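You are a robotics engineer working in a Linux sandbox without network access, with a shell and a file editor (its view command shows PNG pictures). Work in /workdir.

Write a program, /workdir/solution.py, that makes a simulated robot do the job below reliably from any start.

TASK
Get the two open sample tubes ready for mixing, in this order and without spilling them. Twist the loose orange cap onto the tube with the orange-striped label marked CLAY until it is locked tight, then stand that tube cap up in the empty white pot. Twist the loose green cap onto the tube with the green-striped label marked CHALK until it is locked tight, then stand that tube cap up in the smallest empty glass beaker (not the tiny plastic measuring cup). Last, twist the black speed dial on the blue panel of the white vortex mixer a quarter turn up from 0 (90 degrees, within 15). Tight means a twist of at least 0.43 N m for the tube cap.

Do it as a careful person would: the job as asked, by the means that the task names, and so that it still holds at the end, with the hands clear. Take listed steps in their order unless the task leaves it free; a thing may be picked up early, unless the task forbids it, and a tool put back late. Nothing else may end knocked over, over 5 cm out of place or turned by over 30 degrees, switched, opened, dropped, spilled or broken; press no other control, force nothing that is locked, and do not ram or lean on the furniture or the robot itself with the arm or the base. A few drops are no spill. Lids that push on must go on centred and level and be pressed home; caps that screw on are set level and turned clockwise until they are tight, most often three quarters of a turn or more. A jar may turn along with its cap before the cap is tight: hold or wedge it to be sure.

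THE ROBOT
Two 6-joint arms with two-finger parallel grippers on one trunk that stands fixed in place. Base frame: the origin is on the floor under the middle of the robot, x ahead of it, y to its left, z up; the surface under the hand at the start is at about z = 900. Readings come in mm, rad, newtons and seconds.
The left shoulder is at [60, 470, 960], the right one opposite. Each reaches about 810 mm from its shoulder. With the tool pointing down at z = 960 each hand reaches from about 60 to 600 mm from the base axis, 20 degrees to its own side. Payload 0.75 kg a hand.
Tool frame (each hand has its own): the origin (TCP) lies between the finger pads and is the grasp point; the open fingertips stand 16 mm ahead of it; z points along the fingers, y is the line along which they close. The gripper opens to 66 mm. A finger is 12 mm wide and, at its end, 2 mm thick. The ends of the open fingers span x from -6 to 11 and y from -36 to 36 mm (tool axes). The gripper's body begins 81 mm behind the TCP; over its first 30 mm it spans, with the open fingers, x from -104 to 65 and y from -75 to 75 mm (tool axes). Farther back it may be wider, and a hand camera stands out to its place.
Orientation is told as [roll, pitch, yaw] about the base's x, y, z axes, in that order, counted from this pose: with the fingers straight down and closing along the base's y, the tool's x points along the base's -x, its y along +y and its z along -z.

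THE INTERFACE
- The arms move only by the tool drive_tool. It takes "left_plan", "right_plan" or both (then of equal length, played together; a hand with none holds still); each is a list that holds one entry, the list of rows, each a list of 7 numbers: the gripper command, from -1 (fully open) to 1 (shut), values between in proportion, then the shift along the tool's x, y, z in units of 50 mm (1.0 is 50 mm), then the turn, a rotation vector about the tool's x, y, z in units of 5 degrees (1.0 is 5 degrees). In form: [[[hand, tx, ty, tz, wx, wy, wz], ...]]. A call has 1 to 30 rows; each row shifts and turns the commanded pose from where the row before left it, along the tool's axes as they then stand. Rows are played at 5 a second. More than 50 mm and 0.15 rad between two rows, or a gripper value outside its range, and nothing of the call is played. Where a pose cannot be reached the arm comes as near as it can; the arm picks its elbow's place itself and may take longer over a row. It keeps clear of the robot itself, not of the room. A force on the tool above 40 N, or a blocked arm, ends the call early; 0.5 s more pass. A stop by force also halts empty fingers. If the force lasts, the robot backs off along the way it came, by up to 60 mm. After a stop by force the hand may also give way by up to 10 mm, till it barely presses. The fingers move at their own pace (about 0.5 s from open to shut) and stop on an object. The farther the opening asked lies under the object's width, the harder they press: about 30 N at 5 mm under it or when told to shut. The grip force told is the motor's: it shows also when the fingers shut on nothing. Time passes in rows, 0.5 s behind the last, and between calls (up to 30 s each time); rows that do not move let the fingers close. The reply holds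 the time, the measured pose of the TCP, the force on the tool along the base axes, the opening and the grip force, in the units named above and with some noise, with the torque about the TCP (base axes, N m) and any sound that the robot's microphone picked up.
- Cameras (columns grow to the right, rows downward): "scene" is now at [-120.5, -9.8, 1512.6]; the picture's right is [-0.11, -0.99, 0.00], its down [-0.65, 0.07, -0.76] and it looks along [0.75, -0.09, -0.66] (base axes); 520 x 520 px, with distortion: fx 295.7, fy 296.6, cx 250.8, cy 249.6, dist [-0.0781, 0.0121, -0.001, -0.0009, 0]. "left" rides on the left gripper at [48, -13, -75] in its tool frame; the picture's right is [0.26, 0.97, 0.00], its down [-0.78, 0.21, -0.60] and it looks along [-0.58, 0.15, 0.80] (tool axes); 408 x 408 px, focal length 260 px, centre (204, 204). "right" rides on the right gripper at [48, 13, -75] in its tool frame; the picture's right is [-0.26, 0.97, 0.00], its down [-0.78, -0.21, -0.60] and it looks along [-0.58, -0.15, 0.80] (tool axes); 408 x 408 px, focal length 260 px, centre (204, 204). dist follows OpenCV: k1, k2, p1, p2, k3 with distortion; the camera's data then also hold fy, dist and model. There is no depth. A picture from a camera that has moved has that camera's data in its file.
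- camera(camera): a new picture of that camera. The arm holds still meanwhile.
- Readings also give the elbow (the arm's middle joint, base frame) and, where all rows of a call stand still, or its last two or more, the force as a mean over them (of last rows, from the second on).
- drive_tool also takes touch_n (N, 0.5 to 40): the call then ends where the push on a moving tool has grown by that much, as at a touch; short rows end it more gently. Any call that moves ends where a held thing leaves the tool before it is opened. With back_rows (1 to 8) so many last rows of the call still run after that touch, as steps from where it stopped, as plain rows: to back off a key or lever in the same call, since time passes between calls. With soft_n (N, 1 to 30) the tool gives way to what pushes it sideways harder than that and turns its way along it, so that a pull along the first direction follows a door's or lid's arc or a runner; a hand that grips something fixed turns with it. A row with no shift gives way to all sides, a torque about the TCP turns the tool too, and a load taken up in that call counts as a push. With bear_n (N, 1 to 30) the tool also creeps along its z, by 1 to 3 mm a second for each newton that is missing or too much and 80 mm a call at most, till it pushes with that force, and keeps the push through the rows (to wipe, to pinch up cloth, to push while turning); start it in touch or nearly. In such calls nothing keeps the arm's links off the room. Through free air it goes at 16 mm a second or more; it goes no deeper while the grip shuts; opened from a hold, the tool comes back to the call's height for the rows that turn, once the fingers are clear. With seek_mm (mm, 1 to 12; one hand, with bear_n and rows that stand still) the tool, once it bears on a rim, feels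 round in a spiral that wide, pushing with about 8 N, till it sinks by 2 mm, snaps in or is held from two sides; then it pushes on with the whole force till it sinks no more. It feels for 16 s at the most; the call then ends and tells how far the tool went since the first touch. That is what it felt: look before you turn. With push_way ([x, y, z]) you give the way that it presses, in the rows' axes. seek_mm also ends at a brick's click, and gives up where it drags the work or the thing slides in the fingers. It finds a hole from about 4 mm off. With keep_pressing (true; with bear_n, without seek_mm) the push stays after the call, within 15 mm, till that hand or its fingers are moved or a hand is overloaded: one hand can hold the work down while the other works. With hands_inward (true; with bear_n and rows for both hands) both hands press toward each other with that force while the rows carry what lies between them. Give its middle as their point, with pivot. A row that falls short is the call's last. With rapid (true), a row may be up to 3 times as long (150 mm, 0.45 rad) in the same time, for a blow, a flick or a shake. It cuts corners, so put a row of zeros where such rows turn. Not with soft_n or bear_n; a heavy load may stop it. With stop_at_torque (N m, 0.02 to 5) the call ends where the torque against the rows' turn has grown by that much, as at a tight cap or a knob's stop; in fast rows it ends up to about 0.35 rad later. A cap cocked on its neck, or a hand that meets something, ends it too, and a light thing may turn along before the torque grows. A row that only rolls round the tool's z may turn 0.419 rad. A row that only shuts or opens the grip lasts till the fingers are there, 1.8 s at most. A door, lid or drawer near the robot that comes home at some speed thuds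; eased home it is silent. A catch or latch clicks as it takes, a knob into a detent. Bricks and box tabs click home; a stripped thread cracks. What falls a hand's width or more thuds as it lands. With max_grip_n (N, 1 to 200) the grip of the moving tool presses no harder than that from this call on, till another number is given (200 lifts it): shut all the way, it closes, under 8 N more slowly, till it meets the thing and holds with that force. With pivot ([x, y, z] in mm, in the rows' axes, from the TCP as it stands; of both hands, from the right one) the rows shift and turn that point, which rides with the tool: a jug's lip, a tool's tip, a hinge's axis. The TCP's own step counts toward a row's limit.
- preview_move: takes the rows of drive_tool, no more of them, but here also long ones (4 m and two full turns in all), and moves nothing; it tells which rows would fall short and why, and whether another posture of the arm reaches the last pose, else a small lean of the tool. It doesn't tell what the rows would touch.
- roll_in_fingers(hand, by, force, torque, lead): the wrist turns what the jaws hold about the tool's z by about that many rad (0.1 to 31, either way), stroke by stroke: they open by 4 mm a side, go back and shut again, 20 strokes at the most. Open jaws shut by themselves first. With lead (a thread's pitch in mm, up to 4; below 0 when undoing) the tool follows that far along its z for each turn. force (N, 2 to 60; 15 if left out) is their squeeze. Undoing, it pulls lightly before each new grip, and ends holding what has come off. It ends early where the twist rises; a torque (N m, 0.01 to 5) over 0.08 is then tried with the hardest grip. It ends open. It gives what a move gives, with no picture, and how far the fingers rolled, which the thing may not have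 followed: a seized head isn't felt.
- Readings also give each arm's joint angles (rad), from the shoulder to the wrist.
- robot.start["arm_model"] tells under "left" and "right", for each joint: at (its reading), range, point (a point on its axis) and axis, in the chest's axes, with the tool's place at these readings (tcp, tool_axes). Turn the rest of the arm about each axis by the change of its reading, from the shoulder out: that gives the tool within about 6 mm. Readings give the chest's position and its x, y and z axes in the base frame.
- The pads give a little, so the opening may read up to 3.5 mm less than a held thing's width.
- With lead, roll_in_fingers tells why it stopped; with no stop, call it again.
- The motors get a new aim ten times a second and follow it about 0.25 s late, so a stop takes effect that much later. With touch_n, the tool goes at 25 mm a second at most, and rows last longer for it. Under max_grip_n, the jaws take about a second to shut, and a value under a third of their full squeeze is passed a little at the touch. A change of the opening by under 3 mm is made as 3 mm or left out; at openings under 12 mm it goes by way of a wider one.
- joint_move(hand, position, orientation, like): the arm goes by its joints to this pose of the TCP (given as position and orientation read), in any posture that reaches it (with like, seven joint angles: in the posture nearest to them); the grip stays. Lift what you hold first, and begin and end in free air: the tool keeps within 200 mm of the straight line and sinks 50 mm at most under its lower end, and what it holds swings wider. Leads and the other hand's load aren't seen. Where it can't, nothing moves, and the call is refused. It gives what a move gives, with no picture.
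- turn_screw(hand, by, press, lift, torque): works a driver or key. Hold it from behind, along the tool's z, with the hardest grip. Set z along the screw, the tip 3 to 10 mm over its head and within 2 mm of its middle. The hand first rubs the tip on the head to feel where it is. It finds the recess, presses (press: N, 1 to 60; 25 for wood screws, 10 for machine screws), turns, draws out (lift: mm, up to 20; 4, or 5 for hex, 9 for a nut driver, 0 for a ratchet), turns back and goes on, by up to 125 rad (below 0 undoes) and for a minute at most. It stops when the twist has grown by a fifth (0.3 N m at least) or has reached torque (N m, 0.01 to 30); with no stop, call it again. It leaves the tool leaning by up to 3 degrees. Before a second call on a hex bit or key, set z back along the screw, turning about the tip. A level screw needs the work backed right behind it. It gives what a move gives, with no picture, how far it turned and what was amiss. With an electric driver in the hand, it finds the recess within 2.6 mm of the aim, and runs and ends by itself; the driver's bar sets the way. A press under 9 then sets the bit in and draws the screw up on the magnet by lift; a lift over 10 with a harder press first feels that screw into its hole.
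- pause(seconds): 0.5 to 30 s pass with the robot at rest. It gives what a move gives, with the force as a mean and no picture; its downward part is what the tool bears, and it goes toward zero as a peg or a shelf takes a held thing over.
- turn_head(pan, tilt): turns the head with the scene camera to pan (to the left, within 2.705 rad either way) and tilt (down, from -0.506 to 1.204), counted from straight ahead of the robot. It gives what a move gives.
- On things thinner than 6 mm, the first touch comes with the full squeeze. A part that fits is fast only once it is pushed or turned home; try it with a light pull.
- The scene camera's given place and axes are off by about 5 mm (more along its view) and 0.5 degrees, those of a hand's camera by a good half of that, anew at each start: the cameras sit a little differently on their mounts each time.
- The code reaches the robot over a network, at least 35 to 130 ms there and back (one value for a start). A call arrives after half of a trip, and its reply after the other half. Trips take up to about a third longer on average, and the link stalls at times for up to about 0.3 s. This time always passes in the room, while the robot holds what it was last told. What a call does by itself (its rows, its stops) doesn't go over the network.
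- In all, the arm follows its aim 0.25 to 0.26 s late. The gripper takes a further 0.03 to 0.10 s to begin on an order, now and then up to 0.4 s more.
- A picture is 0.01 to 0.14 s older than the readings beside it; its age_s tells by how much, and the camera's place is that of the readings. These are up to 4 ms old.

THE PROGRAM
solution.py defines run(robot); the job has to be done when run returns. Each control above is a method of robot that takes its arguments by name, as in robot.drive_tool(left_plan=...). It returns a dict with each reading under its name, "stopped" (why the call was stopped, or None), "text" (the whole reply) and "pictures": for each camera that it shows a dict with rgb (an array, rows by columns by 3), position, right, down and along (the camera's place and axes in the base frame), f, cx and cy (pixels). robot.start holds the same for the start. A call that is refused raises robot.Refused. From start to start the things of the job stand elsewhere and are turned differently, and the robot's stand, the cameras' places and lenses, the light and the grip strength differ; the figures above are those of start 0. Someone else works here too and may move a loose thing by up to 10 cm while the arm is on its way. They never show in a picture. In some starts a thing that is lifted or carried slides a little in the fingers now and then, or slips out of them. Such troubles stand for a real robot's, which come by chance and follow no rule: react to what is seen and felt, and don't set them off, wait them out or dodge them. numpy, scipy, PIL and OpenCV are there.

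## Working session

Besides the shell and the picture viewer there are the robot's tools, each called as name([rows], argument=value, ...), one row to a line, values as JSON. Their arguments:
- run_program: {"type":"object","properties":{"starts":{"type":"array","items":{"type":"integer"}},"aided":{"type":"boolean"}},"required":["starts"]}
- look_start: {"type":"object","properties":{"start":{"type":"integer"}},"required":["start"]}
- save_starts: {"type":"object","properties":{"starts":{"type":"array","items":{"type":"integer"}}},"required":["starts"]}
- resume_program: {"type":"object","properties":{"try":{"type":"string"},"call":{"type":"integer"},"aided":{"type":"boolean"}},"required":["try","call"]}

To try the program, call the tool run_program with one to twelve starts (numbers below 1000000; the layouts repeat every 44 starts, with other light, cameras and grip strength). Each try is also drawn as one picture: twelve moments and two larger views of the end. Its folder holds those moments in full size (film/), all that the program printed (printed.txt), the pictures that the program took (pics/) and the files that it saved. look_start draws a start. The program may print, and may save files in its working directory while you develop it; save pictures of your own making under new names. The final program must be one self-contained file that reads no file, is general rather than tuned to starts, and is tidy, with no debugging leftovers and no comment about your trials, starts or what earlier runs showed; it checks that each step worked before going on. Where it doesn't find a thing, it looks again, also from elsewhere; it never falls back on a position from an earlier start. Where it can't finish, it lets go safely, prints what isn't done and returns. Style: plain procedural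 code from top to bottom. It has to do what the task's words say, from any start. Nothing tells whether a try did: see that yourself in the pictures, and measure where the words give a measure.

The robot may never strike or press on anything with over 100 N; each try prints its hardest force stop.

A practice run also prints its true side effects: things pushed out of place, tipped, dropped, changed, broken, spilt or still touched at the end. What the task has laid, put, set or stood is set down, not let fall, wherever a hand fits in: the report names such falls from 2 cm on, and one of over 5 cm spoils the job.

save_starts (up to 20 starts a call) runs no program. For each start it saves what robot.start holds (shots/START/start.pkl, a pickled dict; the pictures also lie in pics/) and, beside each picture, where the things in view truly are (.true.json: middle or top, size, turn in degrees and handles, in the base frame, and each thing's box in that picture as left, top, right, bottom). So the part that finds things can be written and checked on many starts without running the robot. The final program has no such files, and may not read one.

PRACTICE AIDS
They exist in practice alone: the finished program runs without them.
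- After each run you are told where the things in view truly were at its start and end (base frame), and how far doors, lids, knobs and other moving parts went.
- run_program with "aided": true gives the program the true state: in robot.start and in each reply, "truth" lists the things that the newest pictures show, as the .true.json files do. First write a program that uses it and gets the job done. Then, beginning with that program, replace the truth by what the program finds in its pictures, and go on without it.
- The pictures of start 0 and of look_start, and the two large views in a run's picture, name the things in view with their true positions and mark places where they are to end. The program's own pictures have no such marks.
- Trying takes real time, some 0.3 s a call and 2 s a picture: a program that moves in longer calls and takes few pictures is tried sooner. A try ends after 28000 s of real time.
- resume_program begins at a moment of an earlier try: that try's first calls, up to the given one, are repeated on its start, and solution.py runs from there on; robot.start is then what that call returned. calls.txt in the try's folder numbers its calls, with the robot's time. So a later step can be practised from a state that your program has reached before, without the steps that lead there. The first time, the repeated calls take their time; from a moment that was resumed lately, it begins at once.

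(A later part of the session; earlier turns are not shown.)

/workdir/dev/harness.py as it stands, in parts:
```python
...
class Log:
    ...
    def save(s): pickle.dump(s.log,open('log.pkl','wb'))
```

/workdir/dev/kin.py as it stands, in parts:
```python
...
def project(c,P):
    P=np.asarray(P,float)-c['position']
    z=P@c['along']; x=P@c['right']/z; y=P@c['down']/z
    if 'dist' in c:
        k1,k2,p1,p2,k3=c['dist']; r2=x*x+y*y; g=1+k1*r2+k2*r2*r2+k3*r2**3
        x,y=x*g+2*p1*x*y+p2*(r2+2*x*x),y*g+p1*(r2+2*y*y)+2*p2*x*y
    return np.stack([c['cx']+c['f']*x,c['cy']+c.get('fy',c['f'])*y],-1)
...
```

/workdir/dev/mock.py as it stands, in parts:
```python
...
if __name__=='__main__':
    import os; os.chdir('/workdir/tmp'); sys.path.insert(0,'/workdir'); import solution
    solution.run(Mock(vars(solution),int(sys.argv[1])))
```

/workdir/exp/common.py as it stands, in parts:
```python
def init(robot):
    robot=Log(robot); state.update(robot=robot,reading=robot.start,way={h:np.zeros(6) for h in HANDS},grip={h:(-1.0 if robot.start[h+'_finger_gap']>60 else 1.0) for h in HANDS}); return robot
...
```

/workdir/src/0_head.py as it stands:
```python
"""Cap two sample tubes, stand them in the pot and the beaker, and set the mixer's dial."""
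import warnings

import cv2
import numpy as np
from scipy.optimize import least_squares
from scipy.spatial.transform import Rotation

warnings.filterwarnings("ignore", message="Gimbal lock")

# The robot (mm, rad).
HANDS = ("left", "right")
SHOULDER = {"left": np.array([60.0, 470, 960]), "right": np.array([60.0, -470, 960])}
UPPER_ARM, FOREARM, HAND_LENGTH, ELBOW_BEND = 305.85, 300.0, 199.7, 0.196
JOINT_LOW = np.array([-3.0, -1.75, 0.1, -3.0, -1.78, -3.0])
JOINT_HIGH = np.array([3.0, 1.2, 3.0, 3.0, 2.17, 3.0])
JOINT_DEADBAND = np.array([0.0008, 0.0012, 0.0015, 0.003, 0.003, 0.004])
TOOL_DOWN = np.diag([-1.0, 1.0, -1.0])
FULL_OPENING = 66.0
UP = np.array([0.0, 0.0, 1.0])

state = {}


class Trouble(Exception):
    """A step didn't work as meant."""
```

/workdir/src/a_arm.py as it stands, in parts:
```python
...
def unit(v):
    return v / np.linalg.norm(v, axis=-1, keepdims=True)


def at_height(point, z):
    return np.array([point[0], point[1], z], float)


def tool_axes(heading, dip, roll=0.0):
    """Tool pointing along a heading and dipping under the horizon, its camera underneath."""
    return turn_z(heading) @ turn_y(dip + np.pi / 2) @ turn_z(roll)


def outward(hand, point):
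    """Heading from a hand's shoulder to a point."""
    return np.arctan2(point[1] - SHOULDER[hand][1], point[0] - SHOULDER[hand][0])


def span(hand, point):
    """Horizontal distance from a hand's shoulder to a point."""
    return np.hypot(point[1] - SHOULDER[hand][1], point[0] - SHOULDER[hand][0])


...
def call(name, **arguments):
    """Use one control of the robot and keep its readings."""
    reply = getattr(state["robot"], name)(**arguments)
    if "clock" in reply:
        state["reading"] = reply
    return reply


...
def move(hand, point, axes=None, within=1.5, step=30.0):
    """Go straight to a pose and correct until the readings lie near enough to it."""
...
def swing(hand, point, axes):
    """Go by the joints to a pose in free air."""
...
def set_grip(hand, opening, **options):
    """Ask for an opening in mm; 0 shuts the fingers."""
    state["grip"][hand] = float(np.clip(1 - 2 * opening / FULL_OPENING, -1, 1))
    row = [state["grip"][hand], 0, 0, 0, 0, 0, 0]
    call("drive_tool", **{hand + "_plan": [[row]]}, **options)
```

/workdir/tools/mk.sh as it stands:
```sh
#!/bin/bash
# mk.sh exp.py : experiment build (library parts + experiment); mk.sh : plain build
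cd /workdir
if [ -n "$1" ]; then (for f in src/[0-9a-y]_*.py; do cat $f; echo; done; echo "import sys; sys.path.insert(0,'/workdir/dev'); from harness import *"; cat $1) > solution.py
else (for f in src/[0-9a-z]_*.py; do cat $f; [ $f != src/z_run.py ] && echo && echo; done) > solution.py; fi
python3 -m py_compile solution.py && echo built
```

save_starts(starts=[64,65,66,67,68,69,70,71,72,73,74,75,76,77,78,79,80,81,82,83])

```text
shots/64: start.pkl, pics/000_scene.true.json, pics/000_right.true.json, pics/000_left.true.json
shots/65: start.pkl, pics/000_scene.true.json, pics/000_right.true.json, pics/000_left.true.json
shots/66: start.pkl, pics/000_scene.true.json, pics/000_right.true.json, pics/000_left.true.json
shots/67: start.pkl, pics/000_scene.true.json, pics/000_right.true.json, pics/000_left.true.json
shots/68: start.pkl, pics/000_scene.true.json, pics/000_right.true.json, pics/000_left.true.json
shots/69: start.pkl, pics/000_scene.true.json, pics/000_right.true.json, pics/000_left.true.json
shots/70: start.pkl, pics/000_scene.true.json, pics/000_right.true.json, pics/000_left.true.json
shots/71: start.pkl, pics/000_scene.true.json, pics/000_right.true.json, pics/000_left.true.json
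shots/72: start.pkl, pics/000_scene.true.json, pics/000_right.true.json, pics/000_left.true.json
shots/73: start.pkl, pics/000_scene.true.json, pics/000_right.true.json, pics/000_left.true.json
shots/74: start.pkl, pics/000_scene.true.json, pics/000_right.true.json, pics/000_left.true.json
shots/75: start.pkl, pics/000_scene.true.json, pics/000_right.true.json, pics/000_left.true.json
shots/76: start.pkl, pics/000_scene.true.json, pics/000_right.true.json, pics/000_left.true.json
shots/77: start.pkl, pics/000_scene.true.json, pics/000_right.true.json, pics/000_left.true.json
shots/78: start.pkl, pics/000_scene.true.json, pics/000_right.true.json, pics/000_left.true.json
shots/79: start.pkl, pics/000_scene.true.json, pics/000_right.true.json, pics/000_left.true.json
shots/80: start.pkl, pics/000_scene.true.json, pics/000_right.true.json, pics/000_left.true.json
shots/81: start.pkl, pics/000_scene.true.json, pics/000_right.true.json, pics/000_left.true.json
shots/82: start.pkl, pics/000_scene.true.json, pics/000_right.true.json, pics/000_left.true.json
shots/83: start.pkl, pics/000_scene.true.json, pics/000_right.true.json, pics/000_left.true.json
```

save_starts(starts=[84,85,86,87,88,89,90,91,92,93,94,95,96,97,98,99,100,101,102,103])

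```text
shots/84: start.pkl, pics/000_scene.true.json, pics/000_right.true.json, pics/000_left.true.json
shots/85: start.pkl, pics/000_scene.true.json, pics/000_right.true.json, pics/000_left.true.json
shots/86: start.pkl, pics/000_scene.true.json, pics/000_right.true.json, pics/000_left.true.json
shots/87: start.pkl, pics/000_scene.true.json, pics/000_right.true.json, pics/000_left.true.json
shots/88: start.pkl, pics/000_scene.true.json, pics/000_right.true.json, pics/000_left.true.json
shots/89: start.pkl, pics/000_scene.true.json, pics/000_right.true.json, pics/000_left.true.json
shots/90: start.pkl, pics/000_scene.true.json, pics/000_right.true.json, pics/000_left.true.json
shots/91: start.pkl, pics/000_scene.true.json, pics/000_right.true.json, pics/000_left.true.json
shots/92: start.pkl, pics/000_scene.true.json, pics/000_right.true.json, pics/000_left.true.json
shots/93: start.pkl, pics/000_scene.true.json, pics/000_right.true.json, pics/000_left.true.json
shots/94: start.pkl, pics/000_scene.true.json, pics/000_right.true.json, pics/000_left.true.json
shots/95: start.pkl, pics/000_scene.true.json, pics/000_right.true.json, pics/000_left.true.json
shots/96: start.pkl, pics/000_scene.true.json, pics/000_right.true.json, pics/000_left.true.json
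shots/97: start.pkl, pics/000_scene.true.json, pics/000_right.true.json, pics/000_left.true.json
shots/98: start.pkl, pics/000_scene.true.json, pics/000_right.true.json, pics/000_left.true.json
shots/99: start.pkl, pics/000_scene.true.json, pics/000_right.true.json, pics/000_left.true.json
shots/100: start.pkl, pics/000_scene.true.json, pics/000_right.true.json, pics/000_left.true.json
shots/101: start.pkl, pics/000_scene.true.json, pics/000_right.true.json, pics/000_left.true.json
shots/102: start.pkl, pics/000_scene.true.json, pics/000_right.true.json, pics/000_left.true.json
shots/103: start.pkl, pics/000_scene.true.json, pics/000_right.true.json, pics/000_left.true.json
```

save_starts(starts=[104,105,106,107,108,109,110,111,112,113,114,115,116,117,118,119,120,121,122,123])

```text
shots/104: start.pkl, pics/000_scene.true.json, pics/000_right.true.json, pics/000_left.true.json
shots/105: start.pkl, pics/000_scene.true.json, pics/000_right.true.json, pics/000_left.true.json
shots/106: start.pkl, pics/000_scene.true.json, pics/000_right.true.json, pics/000_left.true.json
shots/107: start.pkl, pics/000_scene.true.json, pics/000_right.true.json, pics/000_left.true.json
shots/108: start.pkl, pics/000_scene.true.json, pics/000_right.true.json, pics/000_left.true.json
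shots/109: start.pkl, pics/000_scene.true.json, pics/000_right.true.json, pics/000_left.true.json
shots/110: start.pkl, pics/000_scene.true.json, pics/000_right.true.json, pics/000_left.true.json
shots/111: start.pkl, pics/000_scene.true.json, pics/000_right.true.json, pics/000_left.true.json
shots/112: start.pkl, pics/000_scene.true.json, pics/000_right.true.json, pics/000_left.true.json
shots/113: start.pkl, pics/000_scene.true.json, pics/000_right.true.json, pics/000_left.true.json
shots/114: start.pkl, pics/000_scene.true.json, pics/000_right.true.json, pics/000_left.true.json
shots/115: start.pkl, pics/000_scene.true.json, pics/000_right.true.json, pics/000_left.true.json
shots/116: start.pkl, pics/000_scene.true.json, pics/000_right.true.json, pics/000_left.true.json
shots/117: start.pkl, pics/000_scene.true.json, pics/000_right.true.json, pics/000_left.true.json
shots/118: start.pkl, pics/000_scene.true.json, pics/000_right.true.json, pics/000_left.true.json
shots/119: start.pkl, pics/000_scene.true.json, pics/000_right.true.json, pics/000_left.true.json
shots/120: start.pkl, pics/000_scene.true.json, pics/000_right.true.json, pics/000_left.true.json
shots/121: start.pkl, pics/000_scene.true.json, pics/000_right.true.json, pics/000_left.true.json
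shots/122: start.pkl, pics/000_scene.true.json, pics/000_right.true.json, pics/000_left.true.json
shots/123: start.pkl, pics/000_scene.true.json, pics/000_right.true.json, pics/000_left.true.json
```

save_starts(starts=[124,125,126,127,128,129,130,131])

```text
shots/124: start.pkl, pics/000_scene.true.json, pics/000_right.true.json, pics/000_left.true.json
shots/125: start.pkl, pics/000_scene.true.json, pics/000_right.true.json, pics/000_left.true.json
shots/126: start.pkl, pics/000_scene.true.json, pics/000_right.true.json, pics/000_left.true.json
shots/127: start.pkl, pics/000_scene.true.json, pics/000_right.true.json, pics/000_left.true.json
shots/128: start.pkl, pics/000_scene.true.json, pics/000_right.true.json, pics/000_left.true.json
shots/129: start.pkl, pics/000_scene.true.json, pics/000_right.true.json, pics/000_left.true.json
shots/130: start.pkl, pics/000_scene.true.json, pics/000_right.true.json, pics/000_left.true.json
shots/131: start.pkl, pics/000_scene.true.json, pics/000_right.true.json, pics/000_left.true.json
```

```bash
cd /workdir; cat > tools/layouts.py <<'E'
import json,glob,pickle,numpy as np,collections
lay={}
for l in range(44):
    T={}
    for s in (l,l+44,l+88):
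        for f in glob.glob(f'/workdir/shots/{s}/pics/*.true.json'):
            for t in json.load(open(f))['things']:
                T.setdefault((t['name'],tuple(t['centre'])),t)
    lay[l]=list(T.values())
pickle.dump(lay,open('/workdir/dev/layouts_raw.pkl','wb'))
out={}
for l,T in lay.items():
    g=lambda n,z=None:[t['centre'][:2] for t in T if t['name']==n and (z is None or t['centre'][2]==z)]
    out[l]=dict(tubes=g('sample tube',955),caps=sorted(g('tube cap',906),key=lambda p:p[1]),pot=g('rod pot'),beaker=g('small beaker'),dial=g('vortex speed dial'),blue=g('sample tube',948),big=g('glass beaker'),mixer=g('vortex mixer'))
    print(l,*[f"{k[0]}{[[int(a) for a in p] for p in v]}".replace(' ','') for k,v in out[l].items() if k not in('big','mixer','blue')])
pickle.dump(out,open('/workdir/dev/layouts0.pkl','wb'))
print(collections.Counter(t['name'] for T in lay.values() for t in T))
E
python3 tools/layouts.py
```

```text
0 t[[493,-131],[461,-23]] c[[350,-90],[350,70]] p[[605,-74]] b[[681,67]] d[[593,158]]
1 t[[402,-116],[430,287]] c[[350,120]] p[[569,-108]] b[[622,103]] d[[593,208]]
2 t[[454,-370],[413,16]] c[[350,-190],[350,-30]] p[[676,-140]] b[[518,-136]] d[[593,58]]
3 t[[373,-249],[491,26]] c[[350,-90],[350,70]] p[[550,-182]] b[[655,-79]] d[[593,158]]
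4 t[[453,-184],[453,151]] c[[400,-40],[400,120]] p[[652,-65]] b[[649,59]] d[[643,208]]
5 t[[423,-36],[434,65]] c[[350,-90],[350,70]] p[[606,-153]] b[[599,59]] d[[593,158]]
6 t[[379,-247],[458,222]] c[[350,70]] p[[525,-118]] b[[587,33]] d[[593,158]]
7 t[[453,-147],[454,275]] c[[350,10],[350,170]] p[[560,2]] b[[650,48]] d[[593,258]]
8 t[[476,-193],[509,168]] c[[350,-90],[350,70]] p[[592,-172]] b[[539,21]] d[[593,158]]
9 t[[417,-249],[355,197]] c[[350,-90],[350,70]] p[[554,-111]] b[[623,-10]] d[[593,158]]
10 t[[522,-289],[426,75]] c[[400,-140],[400,20]] p[[706,-129]] b[[611,-28]] d[[643,108]]
11 t[[410,-19],[462,118]] c[[350,-90],[350,70]] p[[527,-189]] b[[662,-92]] d[[593,158]]
12 t[[469,14],[359,153]] c[[350,70]] p[[647,-137]] b[[585,65]] d[[593,158]]
13 t[[430,-158],[420,232]] c[[350,120]] p[[654,-76]] b[[533,130]] d[[593,208]]
14 t[[498,-236],[454,-127]] c[[350,-190],[350,-30]] p[[575,-201]] b[[673,-68]] d[[593,58]]
15 t[[473,-113],[502,57]] c[[350,-90],[350,70]] p[[571,-28]] b[[660,-52]] d[[593,158]]
16 t[[418,-272],[373,170]] c[[350,-140],[350,20]] p[[667,-136]] b[[599,-9]] d[[593,108]]
17 t[[378,-227],[495,98]] c[[350,-90],[350,70]] p[[663,-110]] b[[517,-104]] d[[593,158]]
18 t[[490,-264],[411,125]] c[[350,-190],[350,-30]] p[[583,-284]] b[[667,-145]] d[[593,58]]
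19 t[[414,-123],[468,217]] c[[350,70]] p[[526,-146]] b[[645,-52]] d[[593,158]]
20 t[[484,-35],[378,219]] c[[350,70]] p[[568,-188]] b[[626,56]] d[[593,158]]
21 t[[376,-195],[468,-7]] c[[350,-90],[350,70]] p[[633,-142]] b[[575,10]] d[[593,158]]
22 t[[469,92],[481,256]] c[[350,110],[350,270]] p[[524,-9]] b[[670,101]] d[[593,358]]
23 t[[509,85],[556,277]] c[[400,60],[400,220]] p[[592,-13]] b[[712,125]] d[[643,308]]
24 t[[452,-87],[433,244]] c[[350,10],[350,170]] p[[560,5]] b[[676,120]] d[[593,258]]
25 t[[381,-126],[418,325]] c[[350,10],[350,170]] p[[560,-27]] b[[710,134]] d[[593,258]]
26 t[[405,-62],[339,199]] c[[350,70]] p[[625,-106]] b[[548,63]] d[[593,158]]
27 t[[492,-221],[494,195]] c[[400,-140],[400,20]] p[[597,-171]] b[[605,23]] d[[643,108]]
28 t[[445,-193],[453,-125]] c[[350,-190],[350,-30]] p[[565,-172]] b[[668,-113]] d[[593,58]]
29 t[[379,-135],[423,-42]] c[[350,-190],[350,-30]] p[[519,-154]] b[[670,-118]] d[[593,58]]
30 t[[304,-185],[360,-40]] c[[350,-140],[350,20]] p[[539,-261]] b[[671,-154]] d[[593,108]]
31 t[[432,-66],[425,164]] c[[400,-140],[400,20]] p[[693,-145]] b[[568,-92]] d[[643,108]]
32 t[[340,-31],[484,49]] c[[350,-90],[350,70]] p[[510,-28]] b[[666,-67]] d[[593,158]]
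33 t[[422,-234],[381,120]] c[[350,-90],[350,70]] p[[520,-37]] b[[673,68]] d[[593,158]]
34 t[[344,-165],[447,51]] c[[350,-90],[350,70]] p[[643,-142]] b[[595,-13]] d[[593,158]]
35 t[[503,-167],[452,-104]] c[[350,-190],[350,-30]] p[[631,-251]] b[[657,-160]] d[[593,58]]
36 t[[383,-246],[470,232]] c[[350,-90],[350,70]] p[[579,-197]] b[[596,50]] d[[593,158]]
37 t[[480,-240],[478,-71]] c[[400,-140],[400,20]] p[[750,-206]] b[[615,-84]] d[[643,108]]
38 t[[375,49],[470,111]] c[[350,120]] p[[564,-133]] b[[577,12]] d[[593,208]]
39 t[[511,-253],[486,-74]] c[[400,-240],[400,-80]] p[[623,-297]] b[[713,-156]] d[[643,8]]
40 t[[362,-133],[400,-57]] c[[350,-190],[350,-30]] p[[527,-318]] b[[657,-130]] d[[593,58]]
41 t[[409,-18],[357,39]] c[[350,-40],[350,120]] p[[569,7]] b[[670,-74]] d[[593,208]]
42 t[[367,-187],[405,175]] c[[350,120]] p[[591,-64]] b[[564,92]] d[[593,208]]
43 t[[456,-26],[420,176]] c[[350,110],[350,270]] p[[668,149]] b[[536,150]] d[[593,358]]
Counter({'sample tube': 129, 'tube cap': 122, 'rod pot': 44, 'small beaker': 44, 'vortex speed dial': 44, 'glass beaker': 43, 'syringe tip cap': 28, 'steel nut': 28, 'run key': 28, 'stop key': 28, 'volume key': 28, 'rate key': 27, 'measuring cup': 27, 'stir dial': 22, 'heat dial': 21, 'rubber stopper': 20, 'beaker with blue crystals': 16, 'large beaker': 16, 'hotplate stirrer': 5, 'vortex cup': 5, 'vortex mixer': 2, 'syringe pump': 1, 'syringe': 1, 'buffer stopcock': 1, 'buffer syringe plunger': 1})
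```

```bash
cd /workdir; cat > dev/data.py <<'E'
import pickle,json,numpy as np,sys
sys.path.insert(0,'/workdir/dev')
L0=pickle.load(open('/workdir/dev/layouts0.pkl','rb'))
def layout(s):
    l=L0[s%44]; d=np.array(l['dial'][0],float)
    return dict(tubes=[np.array(t,float) for t in sorted(l['tubes'],key=lambda p:p[1])],pot=np.array(l['pot'][0],float),beaker=np.array(l['beaker'][0],float),dial=d,green=d+[-243,-88],orange=d+[-243,-248],shift=d-[593,158])
def shot(s,cam='scene'):
    st=pickle.load(open(f'/workdir/shots/{s}/start.pkl','rb'))
    return st['pictures'][cam],json.load(open(f'/workdir/shots/{s}/pics/000_{cam}.true.json'))['things']
E
cat > tools/meanpatch.py <<'E'
import sys;sys.path.insert(0,'/workdir/dev')
from data import *; from kin import project
import cv2
def cyl(c,r,h):
    a=np.linspace(0,2*np.pi,40); return np.array([[c[0]+r*np.cos(t),c[1]+r*np.sin(t),z] for t in a for z in(900,900+h)])
U,V=np.meshgrid(np.arange(-50,51,1.),np.arange(150,-41,-1.))
acc={}; offs=[]
for s in range(132):
    c,T=shot(s); c={k:(np.array(v) if k in('position','right','down','along') else v) for k,v in c.items()}
    im=c['rgb'].astype(np.float32); lay=layout(s)
    d=[]
    for t in T:
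        if t['name'] in('sample tube','tube cap','rod pot','small beaker') and 'box' in t and abs(t['centre'][1])<350:
            p=project(c,np.array([t['centre']]))[0]; b=t['box']; d.append(np.array([b[0]+b[2],b[1]+b[3]])/2-p)
    d=np.median(d,0); offs.append(d)
    for name,P in(('tubeA',lay['tubes'][0]),('tubeB',lay['tubes'][1]),('pot',lay['pot']),('beaker',lay['beaker']),('cup',lay['shift']+[542,-295]),('dial',lay['dial'])):
        v=P-c['position'][:2]; v/=np.linalg.norm(v); e=np.array([v[1],-v[0],0])
        X=np.r_[P,900]+U[...,None]*e+V[...,None]*[0,0,1]
        px=(project(c,X)+d).astype(np.float32); p=cv2.remap(im,px[...,0],px[...,1],cv2.INTER_CUBIC)
        if name!='dial' and (p.mean(2)<90).mean()>0.12: continue
        acc.setdefault(name,[]).append(p/np.percentile(p.reshape(-1,3),75,axis=0))
print(np.mean(offs,0),np.std(offs,0),{k:len(v) for k,v in acc.items()})
rows=[]
for f in (lambda v:np.median(v,0),lambda v:v[3],lambda v:v[20]):
    rows.append(np.hstack([np.clip((f(np.array(v))-0.55)*480,0,255) for v in acc.values()]))
cv2.imwrite('/workdir/tmp/a.png',cv2.resize(np.vstack(rows)[...,::-1],None,fx=2,fy=2))
E
python3 tools/meanpatch.py
```

```text
[-0.15517354  0.15705065] [1.68893525 1.75633949] {'tubeA': 128, 'tubeB': 125, 'pot': 86, 'dial': 132, 'beaker': 105}[ WARN:0@10.451] global loadsave.cpp:1063 imwrite_ Unsupported depth image for selected encoder is fallbacked to CV_8U.
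```

View /workdir/tmp/a.png

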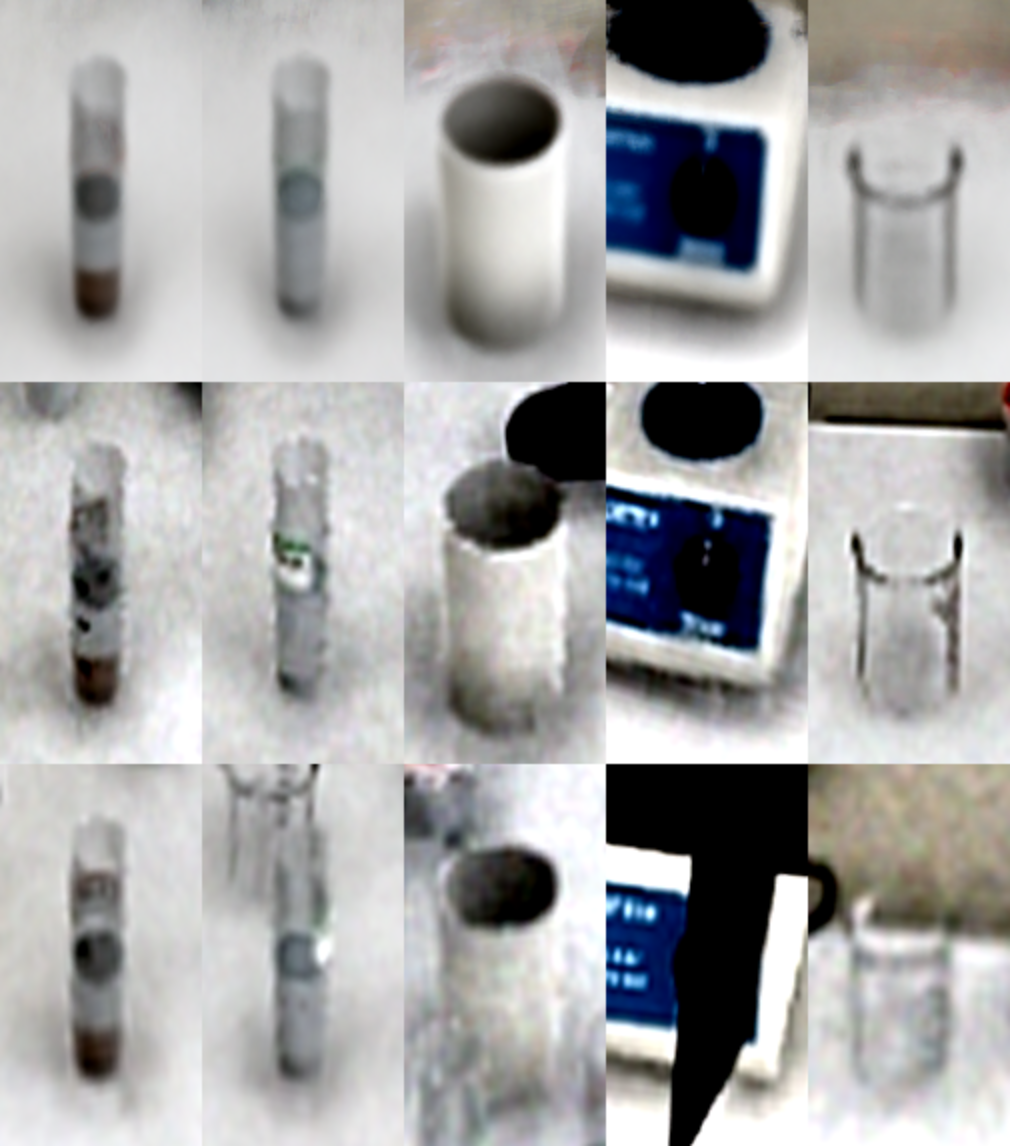

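```bash
cd /workdir; cat > src/b_view.py <<'E'
# ---------------------------------------------------------------- pictures

def view_of(picture, rgb=None):
    """A picture with its camera's place, axes and lens, and its colours on a log scale."""
    rgb = np.asarray(picture["rgb"] if rgb is None else rgb, np.float32)
    return {"place": np.array(picture["position"], float),
            "axes": np.array([picture["right"], picture["down"], picture["along"]], float).T,
            "focal": np.array([picture["f"], picture.get("fy", picture["f"])], float),
            "centre": np.array([picture["cx"], picture["cy"]], float),
            "dist": picture.get("dist", [0.0] * 5),
            "log": np.log(rgb + 12)}


def project(view, points):
    """Pixels of points in the base frame."""
    local = (points - view["place"]) @ view["axes"]
    depth = np.maximum(local[..., 2], 1.0)
    x, y = local[..., 0] / depth, local[..., 1] / depth
    k1, k2, p1, p2, k3 = view["dist"]
    r2 = x * x + y * y
    gain = 1 + r2 * (k1 + r2 * (k2 + r2 * k3))
    return view["centre"] + view["focal"] * np.stack(
        [x * gain + 2 * p1 * x * y + p2 * (r2 + 2 * x * x),
         y * gain + 2 * p2 * x * y + p1 * (r2 + 2 * y * y)], -1)


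def sample(image, pixels):
    """Interpolated values of an image at an array of pixels."""
    flat = pixels.reshape(-1, 2).astype(np.float32)
    padded = np.resize(flat, (len(flat) // 1024 + 1, 1024, 2))
    values = cv2.remap(image, padded, None, cv2.INTER_LINEAR, borderMode=cv2.BORDER_REPLICATE)
    return values.reshape(-1, *image.shape[2:])[:len(flat)].reshape(pixels.shape[:-1] + image.shape[2:])
E
cat > src/c_survey.py <<'E'
# ---------------------------------------------------------------- the scene camera's survey

def shading(kind, slope):
    """How a thing darkens the table behind it, seen from above at a slope; and where that counts."""
    across, up = np.meshgrid(np.arange(-18, 19) * GRAIN, STRIP_HEIGHTS)

    def solid(low, high, radius):
        bulge = slope * np.sqrt(np.maximum(radius ** 2 - across ** 2, 0))
        return (abs(across) < radius) * (up > low - bulge) * (up < high + bulge) * 1.0

    if kind == "tube":
        body = solid(0, 110, 13.5)
        shade = 0.06 * body + 0.07 * solid(0, 54, 13) + 0.06 * solid(54, 54, 12) + 0.07 * solid(0, 10, 12)
    elif kind == "pot":
        body = solid(0, 90, 31)
        foot = np.clip(1 - (up + slope * np.sqrt(np.maximum(900 - across ** 2, 0))) / 60, 0, 1)
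        shade = body * (0.2 * foot - 0.05) + 0.4 * solid(90, 90, 28)
    else:
        body = solid(0, 71, 27)
        rim = (solid(71, 71, 28) - solid(71, 71, 23)) * (up < 78)
        shade = 0.04 * body + 0.13 * (body - solid(-20, 90, 23.5)).clip(0) * (up < 71) + 0.17 * rim
    near = cv2.dilate(body, np.ones((5, 5)))
    return slopes(cv2.GaussianBlur(-shade, (0, 0), 0.8)), near.astype(np.float32)


def slopes(image):
    """Brightness steps across and along an image, with strong ones capped."""
    steps = np.dstack(np.gradient(image))
    return (steps / np.sqrt((steps ** 2).sum(2, keepdims=True) + 0.04 ** 2)).astype(np.float32)


def find_upright(view):
    """Likely places of tubes, the pot and the beaker, best first, as (score, foot)."""
    grey = view["log"].mean(2)
    scored = {"tube": [], "pot": [], "beaker": []}
    for distance in np.arange(360.0, 1040, 4):
        bearings = np.arange(-560, 560, GRAIN) / distance
        feet = at_height(view["place"], TABLE) + distance * np.c_[np.cos(bearings), np.sin(bearings), 0 * bearings]
        strip = slopes(sample(grey, project(view, feet + STRIP_HEIGHTS[:, None, None] * UP)))
        for kind, found in scored.items():
            pattern, near = shading(kind, (view["place"][2] - TABLE - 50) / distance)
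            match = cv2.matchTemplate(strip, pattern, cv2.TM_CCORR)[0]
            energy = cv2.matchTemplate((strip ** 2).sum(2) + 0.02, near, cv2.TM_CCORR)[0]
            found.append(np.c_[match / np.sqrt(energy * (pattern ** 2).sum()), feet[18:-18]])
    return {kind: peaks(np.vstack(found)) for kind, found in scored.items()}


def peaks(scored, apart=40.0, count=8):
    """The best of (score, x, y, z) rows within the hands' reach, no two close together."""
    x, y = scored[:, 1], scored[:, 2]
    scored = scored[(x > 240) & (np.hypot(x - 60, abs(y) - 470) < 820) & (abs(y) < 480)]
    best = []
    while len(best) < count and len(scored):
        top = scored[scored[:, 0].argmax()]
        best.append((top[0], top[1:]))
        scored = scored[np.linalg.norm(scored[:, 1:3] - top[1:3], axis=1) > apart]
    return best
E
python3 - <<'E'
import re
s=open('/workdir/src/0_head.py').read()
s=s.replace("\nstate = {}","""
# The things (mm).
TABLE = 900.0

# The survey unrolls the scene picture into upright strips of this grain (mm).
GRAIN = 2.5
STRIP_HEIGHTS = np.arange(-40, 140, GRAIN)

state = {}""")
open('/workdir/src/0_head.py','w').write(s)
E
cat > tools/evalsurvey.py <<'E'
import sys,time;sys.path.insert(0,'/workdir/dev');sys.path.insert(0,'/workdir')
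from data import *; import solution as S
from multiprocessing import Pool
def one(s):
    c,T=shot(s); v=S.view_of(c); lay=layout(s); F=S.find_upright(v); out=[]
    for kind,Ps in(('tube',lay['tubes']),('pot',[lay['pot']]),('beaker',[lay['beaker']])):
        false=[(sc,p) for sc,p in F[kind] if min(np.linalg.norm(p[:2]-P) for P in Ps)>30]
        for P in Ps:
            X=np.array([[P[0],P[1]+dy,900+z] for dy in(-12,0,12) for z in range(0,75,10)])
            occ=(S.sample(v['log'],S.project(v,X)).mean(1)<np.log(90)).mean()
            hit=[(sc,p) for sc,p in F[kind] if np.linalg.norm(p[:2]-P)<=30]
            out.append((kind,s,occ,hit[0][0] if hit else 0,*(hit[0][1][:2]-P if hit else (np.nan,np.nan)),false[0][0],*(false[0][1][:2]-lay['shift'])))
    return out
if __name__=='__main__':
    t=time.time(); R=sum(Pool(2).map(one,range(132)),[]); print('time',time.time()-t)
    for kind in('tube','pot','beaker'):
        A=np.array([r[1:] for r in R if r[0]==kind and r[2]<0.1])
        print(kind,len(A),'true pct',np.percentile(A[:,2],[0,2,10,50]).round(2),'false',np.percentile(A[:,5],[50,90,100]).round(2),'err',np.nanmean(A[:,3:5],0).round(1),np.nanstd(A[:,3:5],0).round(1),np.nanmax(abs(A[:,3:5]),0).round(1),'wrong',(A[:,2]<A[:,5]).sum())
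        for a in A[np.argsort(A[:,2]-A[:,5])[:5]]: print('   ',a.round(2).tolist())
E
tools/mk.sh && OMP_NUM_THREADS=1 python3 tools/evalsurvey.py
```

```text
built
time 541.7847080230713
tube 260 true pct [0.   0.07 0.52 0.66] false [0.54 0.61 0.69] err [-2.4  2. ] [8.  5.3] [26.1 18.7] wrong 36
    [127.0, 0.08, 0.0, nan, nan, 0.56, 505.66, 75.55]
    [96.0, 0.0, 0.0, nan, nan, 0.54, 317.24, -77.52]
    [59.0, 0.0, 0.0, nan, nan, 0.54, 340.13, 71.11]
    [8.0, 0.0, 0.0, nan, nan, 0.52, 325.33, -83.53]
    [112.0, 0.0, 0.0, nan, nan, 0.49, 402.19, 140.76]
pot 104 true pct [0.   0.   0.37 0.53] false [0.38 0.43 0.48] err [-2.2 -0.3] [9.2 6.2] [28.5 18.3] wrong 11
    [74.0, 0.0, 0.0, nan, nan, 0.41, 714.56, -63.81]
    [79.0, 0.0, 0.0, nan, nan, 0.36, 703.66, -69.68]
    [48.0, 0.08, 0.0, nan, nan, 0.35, 687.26, 20.01]
    [93.0, 0.0, 0.0, nan, nan, 0.34, 680.9, 71.53]
    [5.0, 0.0, 0.0, nan, nan, 0.31, 331.28, -372.24]
beaker 120 true pct [0.   0.3  0.37 0.5 ] false [0.4  0.45 0.48] err [-3.8  2.2] [9.  5.3] [25.2 15.1] wrong 19
    [59.0, 0.0, 0.0, nan, nan, 0.42, 655.68, -282.4]
    [76.0, 0.0, 0.0, nan, nan, 0.41, 801.55, 283.36]
    [85.0, 0.0, 0.33, -5.03, 7.71, 0.44, 596.46, -33.9]
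    [55.0, 0.08, 0.31, -14.57, 2.47, 0.4, 721.79, -67.14]
    [113.0, 0.0, 0.38, 8.01, 3.73, 0.46, 746.01, -66.9]
```

```bash
cd /workdir; cat > src/c_survey.py <<'E'
# ---------------------------------------------------------------- the scene camera's survey

def shading(kind, slope):
    """How a thing darkens the table behind it when seen from above at a slope."""
    across, up = np.meshgrid(np.arange(-18, 19) * GRAIN, STRIP_HEIGHTS)

    def solid(low, high, radius):
        bulge = slope * np.sqrt(np.maximum(radius ** 2 - across ** 2, 0))
        inside = np.clip((radius - abs(across)) / GRAIN + 0.5, 0, 1)
        return inside * (up > low - bulge) * (up < high + bulge)

    if kind == "tube":
        shade = (0.06 * solid(0, 110, 13.5) + 0.06 * solid(0, 54, 13) + 0.06 * solid(54, 54, 12)
                 + 0.06 * solid(2, 10, 12))
    elif kind == "pot":
        foot = np.clip(1 - (up + slope * np.sqrt(np.maximum(900 - across ** 2, 0))) / 60, 0, 1)
        shade = solid(0, 90, 31) * (0.18 * foot - 0.07) + 0.36 * solid(90, 90, 28)
    else:
        wall = (solid(0, 71, 27) - solid(-20, 90, 23.5)).clip(0) * (up < 71)
        rim = (solid(71, 71, 28) - solid(71, 71, 23.5)) * (up < 78)
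        shade = 0.04 * solid(0, 71, 26) + 0.16 * wall + 0.17 * rim
    return cv2.GaussianBlur(-shade, (0, 0), 0.9)


def find_upright(view):
    """Likely places of tubes, the pot and the beaker, best first, as (score, foot)."""
    bearings, slopes = np.arange(-400, 400) / 400, np.arange(180, 760) / 400
    rays = np.dstack(np.broadcast_arrays(np.cos(bearings), np.sin(bearings), -slopes[:, None]))
    unrolled = sample(view["log"].mean(2), project(view, view["place"] + 100 * rays))
    height = view["place"][2] - TABLE
    scored = {"tube": [], "pot": [], "beaker": []}
    for distance in np.arange(360.0, 1040, 4):
        bearing = np.arange(-520, 520, GRAIN) / distance
        grid = np.meshgrid(400 * bearing + 400, 400 * (height - STRIP_HEIGHTS) / distance - 180)
        steps = np.array(np.gradient(sample(unrolled, np.dstack(grid))))
        feet = at_height(view["place"], TABLE) + distance * np.c_[np.cos(bearing), np.sin(bearing), 0 * bearing]
        for kind, found in scored.items():
            pattern = np.array(np.gradient(shading(kind, (height - 50) / distance)))
            expected = (pattern ** 2).sum(0)
            trust = 1 / (SIG[kind] ** 2 + (steps ** 2).sum(0))
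            columns = (2 * np.vstack(pattern).T @ np.vstack(steps * trust) - LAM[kind] * expected.T @ trust) * SIG[kind] ** 2 / expected.sum()
            score = sum(row[k:k + len(feet) - 36] for k, row in enumerate(columns))
            found.append(np.c_[score, feet[18:-18]])
    return {kind: peaks(np.vstack(found)) for kind, found in scored.items()}

SIG=dict(tube=.04,pot=.07,beaker=.04); LAM=dict(tube=1,pot=1,beaker=1)

def peaks(scored, apart=40.0, count=8):
    """The best of (score, x, y, z) rows within the hands' reach, no two close together."""
    x, y = scored[:, 1], scored[:, 2]
    scored = scored[(x > 240) & (np.hypot(x - 60, abs(y) - 470) < 820) & (abs(y) < 480)]
    best = []
    while len(best) < count and len(scored):
        top = scored[scored[:, 0].argmax()]
        best.append((top[0], top[1:]))
        scored = scored[np.linalg.norm(scored[:, 1:3] - top[1:3], axis=1) > apart]
    return best
E
tools/mk.sh && OMP_NUM_THREADS=1 python3 tools/evalsurvey.py
```

```text
built
time 110.461838722229
tube 260 true pct [-0.01  0.    0.14  0.35] false [0.17 0.23 0.3 ] err [-1.5  2.2] [7.3 5.1] [19.8 13.8] wrong 43
    [103.0, 0.0, 0.0, nan, nan, 0.23, 383.19, -433.62]
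    [22.0, 0.0, 0.0, nan, nan, 0.23, 736.67, -583.38]
    [96.0, 0.0, 0.0, nan, nan, 0.23, 377.48, -422.91]
    [33.0, 0.0, 0.02, 7.49, 13.82, 0.23, 399.43, -424.67]
    [67.0, 0.0, 0.0, nan, nan, 0.18, 567.63, 278.45]
pot 104 true pct [-0.08 -0.05  0.    0.15] false [0.15 0.22 0.26] err [-1.4  1. ] [9.5 6. ] [28.2 18.5] wrong 51
    [74.0, 0.0, -0.05, 5.92, -4.59, 0.21, 714.56, -63.81]
    [30.0, 0.0, 0.0, nan, nan, 0.23, 699.51, -58.06]
    [4.0, 0.08, -0.08, -11.3, -18.53, 0.15, 690.88, -78.69]
    [2.0, 0.0, 0.0, nan, nan, 0.2, 701.35, -262.28]
    [44.0, 0.0, 0.02, -10.11, 5.87, 0.22, 691.86, -58.17]
beaker 120 true pct [-0.06 -0.04 -0.01  0.08] false [0.02 0.08 0.15] err [-3.3  2. ] [9.  5.4] [28.3 15.1] wrong 37
    [79.0, 0.0, -0.03, -2.3, -9.55, 0.09, 652.05, -336.66]
    [75.0, 0.0, -0.01, -13.58, 2.79, 0.09, 574.23, -83.74]
    [43.0, 0.0, 0.04, 9.8, 4.94, 0.13, 414.57, -442.55]
    [20.0, 0.0, -0.05, -15.21, 0.06, 0.04, 721.39, -66.31]
    [53.0, 0.0, -0.04, 7.38, 5.8, 0.05, 623.21, 171.87]
```

```bash
cd /workdir; cat > tools/showshots.py <<'E'
import sys;sys.path.insert(0,'/workdir/dev');sys.path.insert(0,'/workdir')
from data import *; import solution as S, cv2
ims=[]
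for s in map(int,sys.argv[1:]):
    c,T=shot(s); v=S.view_of(c); lay=layout(s)
    p=S.project(v,np.r_[lay['shift']+[520,-20],930]).astype(int)
    im=np.pad(c['rgb'][...,::-1],((150,150),(150,150),(0,0)))[p[1]+150-60:p[1]+150+70,p[0]+150-125:p[0]+150+125]
    im=cv2.resize(im,None,fx=2.4,fy=2.4,interpolation=cv2.INTER_CUBIC)
    for P in lay['tubes']+[lay['pot'],lay['beaker']]:
        q=(S.project(v,np.r_[P-[45,0],900])-p+[125,60])*2.4; cv2.circle(im,tuple(q.astype(int).tolist()),2,(255,0,255),-1)
    cv2.putText(im,str(s),(3,14),0,.5,(0,0,255),1); ims.append(im)
while len(ims)%3: ims.append(ims[0]*0)
cv2.imwrite('/workdir/tmp/a.png',np.vstack([np.hstack(ims[i:i+3]) for i in range(0,len(ims),3)]))
E
python3 tools/showshots.py 103 22 96 33 67 74 30 4 2 44 79 59
```

```text
(no output)
```

View /workdir/tmp/a.png

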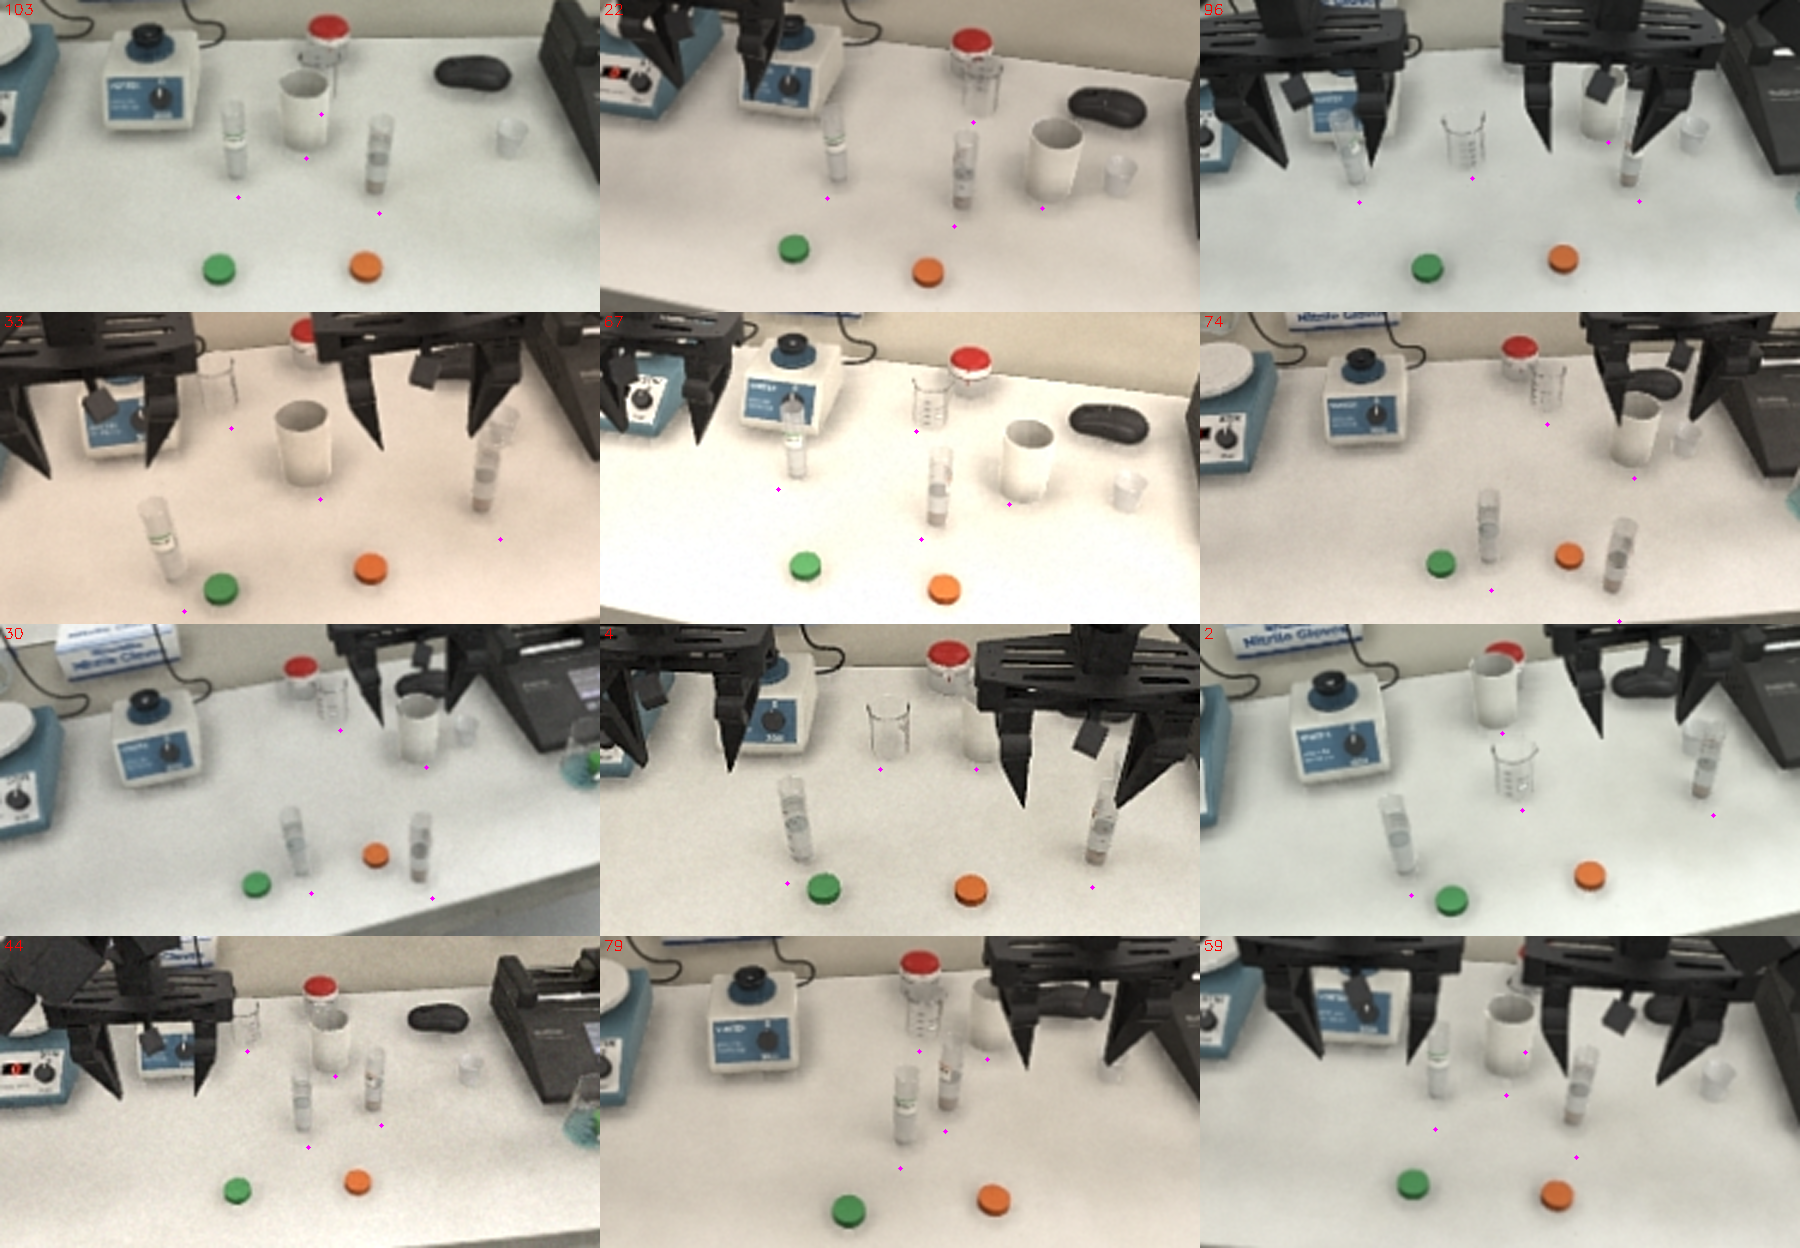

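```bash
cd /workdir
cat exp/common.py - > exp/e5.py <<'E'
from data import layout
def nearer(p): return min(HANDS,key=lambda h:span(h,p))
def park(h): swing(h,np.array([280,400 if h=='left' else -400,1200.]),tool_axes(-0.3 if h=='left' else 0.3,1.4))
def pic(h,tag,**k):
    r=call('camera',camera=h); r['tag']=(tag,k,state['reading'])
def run(robot):
    import os
    lay=layout(int(os.getcwd().split('start')[-1]))
    robot=init(robot)
    try:
        for h in HANDS: park(h); pic(h,'park')
        call('turn_head',pan=0,tilt=0.75)
        for k in range(3): pic('scene','scene')
        for h in HANDS:
            side=1 if h=='left' else -1
            for name,P in (('clay',lay['tubes'][0]),('chalk',lay['tubes'][1]),('pot',lay['pot']),('beaker',lay['beaker'])):
                if nearer(P)!=h: continue
                try:
                    tube=name in('clay','chalk')
                    A=tool_axes(outward(h,P)+0.3*side,0.9 if tube else 0.42,np.pi); fw=unit(A[:,2]*[1,1,0])
                    swing(h,at_height(P,1190)-fw*130,A); pic(h,name,far=2)
                    if tube:
                        move(h,at_height(P,1000)-A[:,2]*100,A,within=5); pic(h,name,far=1)
                        move(h,at_height(P,1000)-A[:,2]*48,A,within=4); pic(h,name,far=0)
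                    else:
                        move(h,at_height(P,1125)-fw*60,A,within=5); pic(h,name,far=1)
                        move(h,at_height(P,1125),A,within=5); pic(h,name,far=0)
                    move(h,at_height(P,1190)-fw*130,A,within=20)
                except (Trouble,robot.Refused) as e: print(name,h,str(e)[:100])
            for name in('orange','green'):
                P=lay[name]
                if nearer(P)!=h: continue
                try:
                    A=tool_axes(outward(h,P),np.pi/2,0.5)
                    swing(h,at_height(P,1180)-unit(np.r_[P-SHOULDER[h][:2],0])*70,tool_axes(outward(h,P),1.3,0.5)); move(h,at_height(P,1040),A,within=5); pic(h,name,far=1)
                    if min(np.linalg.norm(P-t) for t in lay['tubes'])>120: move(h,at_height(P,945),A,within=3); pic(h,name,far=0); move(h,at_height(P,1040),A,within=20)
                    move(h,at_height(P,1180)-unit(np.r_[P-SHOULDER[h][:2],0])*70,tool_axes(outward(h,P),1.3,0.5),within=20)
                except (Trouble,robot.Refused) as e: print(name,h,str(e)[:100])
            if h=='left':
                try:
                    D=at_height(lay['dial'],953); A=tool_axes(0,0.63,np.pi*0.75)
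                    swing(h,D-A[:,2]*150+[0,0,130],A); move(h,D-A[:,2]*150+[0,0,30],A,within=5); pic(h,'dial',far=1)
                    move(h,D-A[:,2]*150+[0,0,130],A,within=20)
                except (Trouble,robot.Refused) as e: print('dial',h,str(e)[:100])
            park(h)
            set_grip(h,30); pic(h,'grip30'); set_grip(h,0); pic(h,'grip0'); print(h,state['reading'][h+'_finger_force']); set_grip(h,66)
    finally: robot.save()
E
tools/mk.sh exp/e5.py; mkdir -p tmp/x_start15; sed -i "s#os.chdir('/workdir/tmp')#os.makedirs(f'/workdir/tmp/x_start{sys.argv[1]}',exist_ok=True); os.chdir(f'/workdir/tmp/x_start{sys.argv[1]}')#" dev/mock.py; for s in 15 2 22 23 30 35 13 39 6 43 10 29; do python3 dev/mock.py $s | grep -v "^left 0\|^right 0"; done
```

```text
built
beaker right the right arm can't reach [ 660.  -52. 1125.]
beaker left the left arm can't reach [ 706.  126. 1125.]
dial left the left arm can't reach [ 522.    8. 1171.]
beaker right the right arm can't reach [ 713. -156. 1125.]
green left the left arm can't reach [ 365.   67. 1157.]
pot right the right arm can't reach [ 706. -129. 1125.]
```

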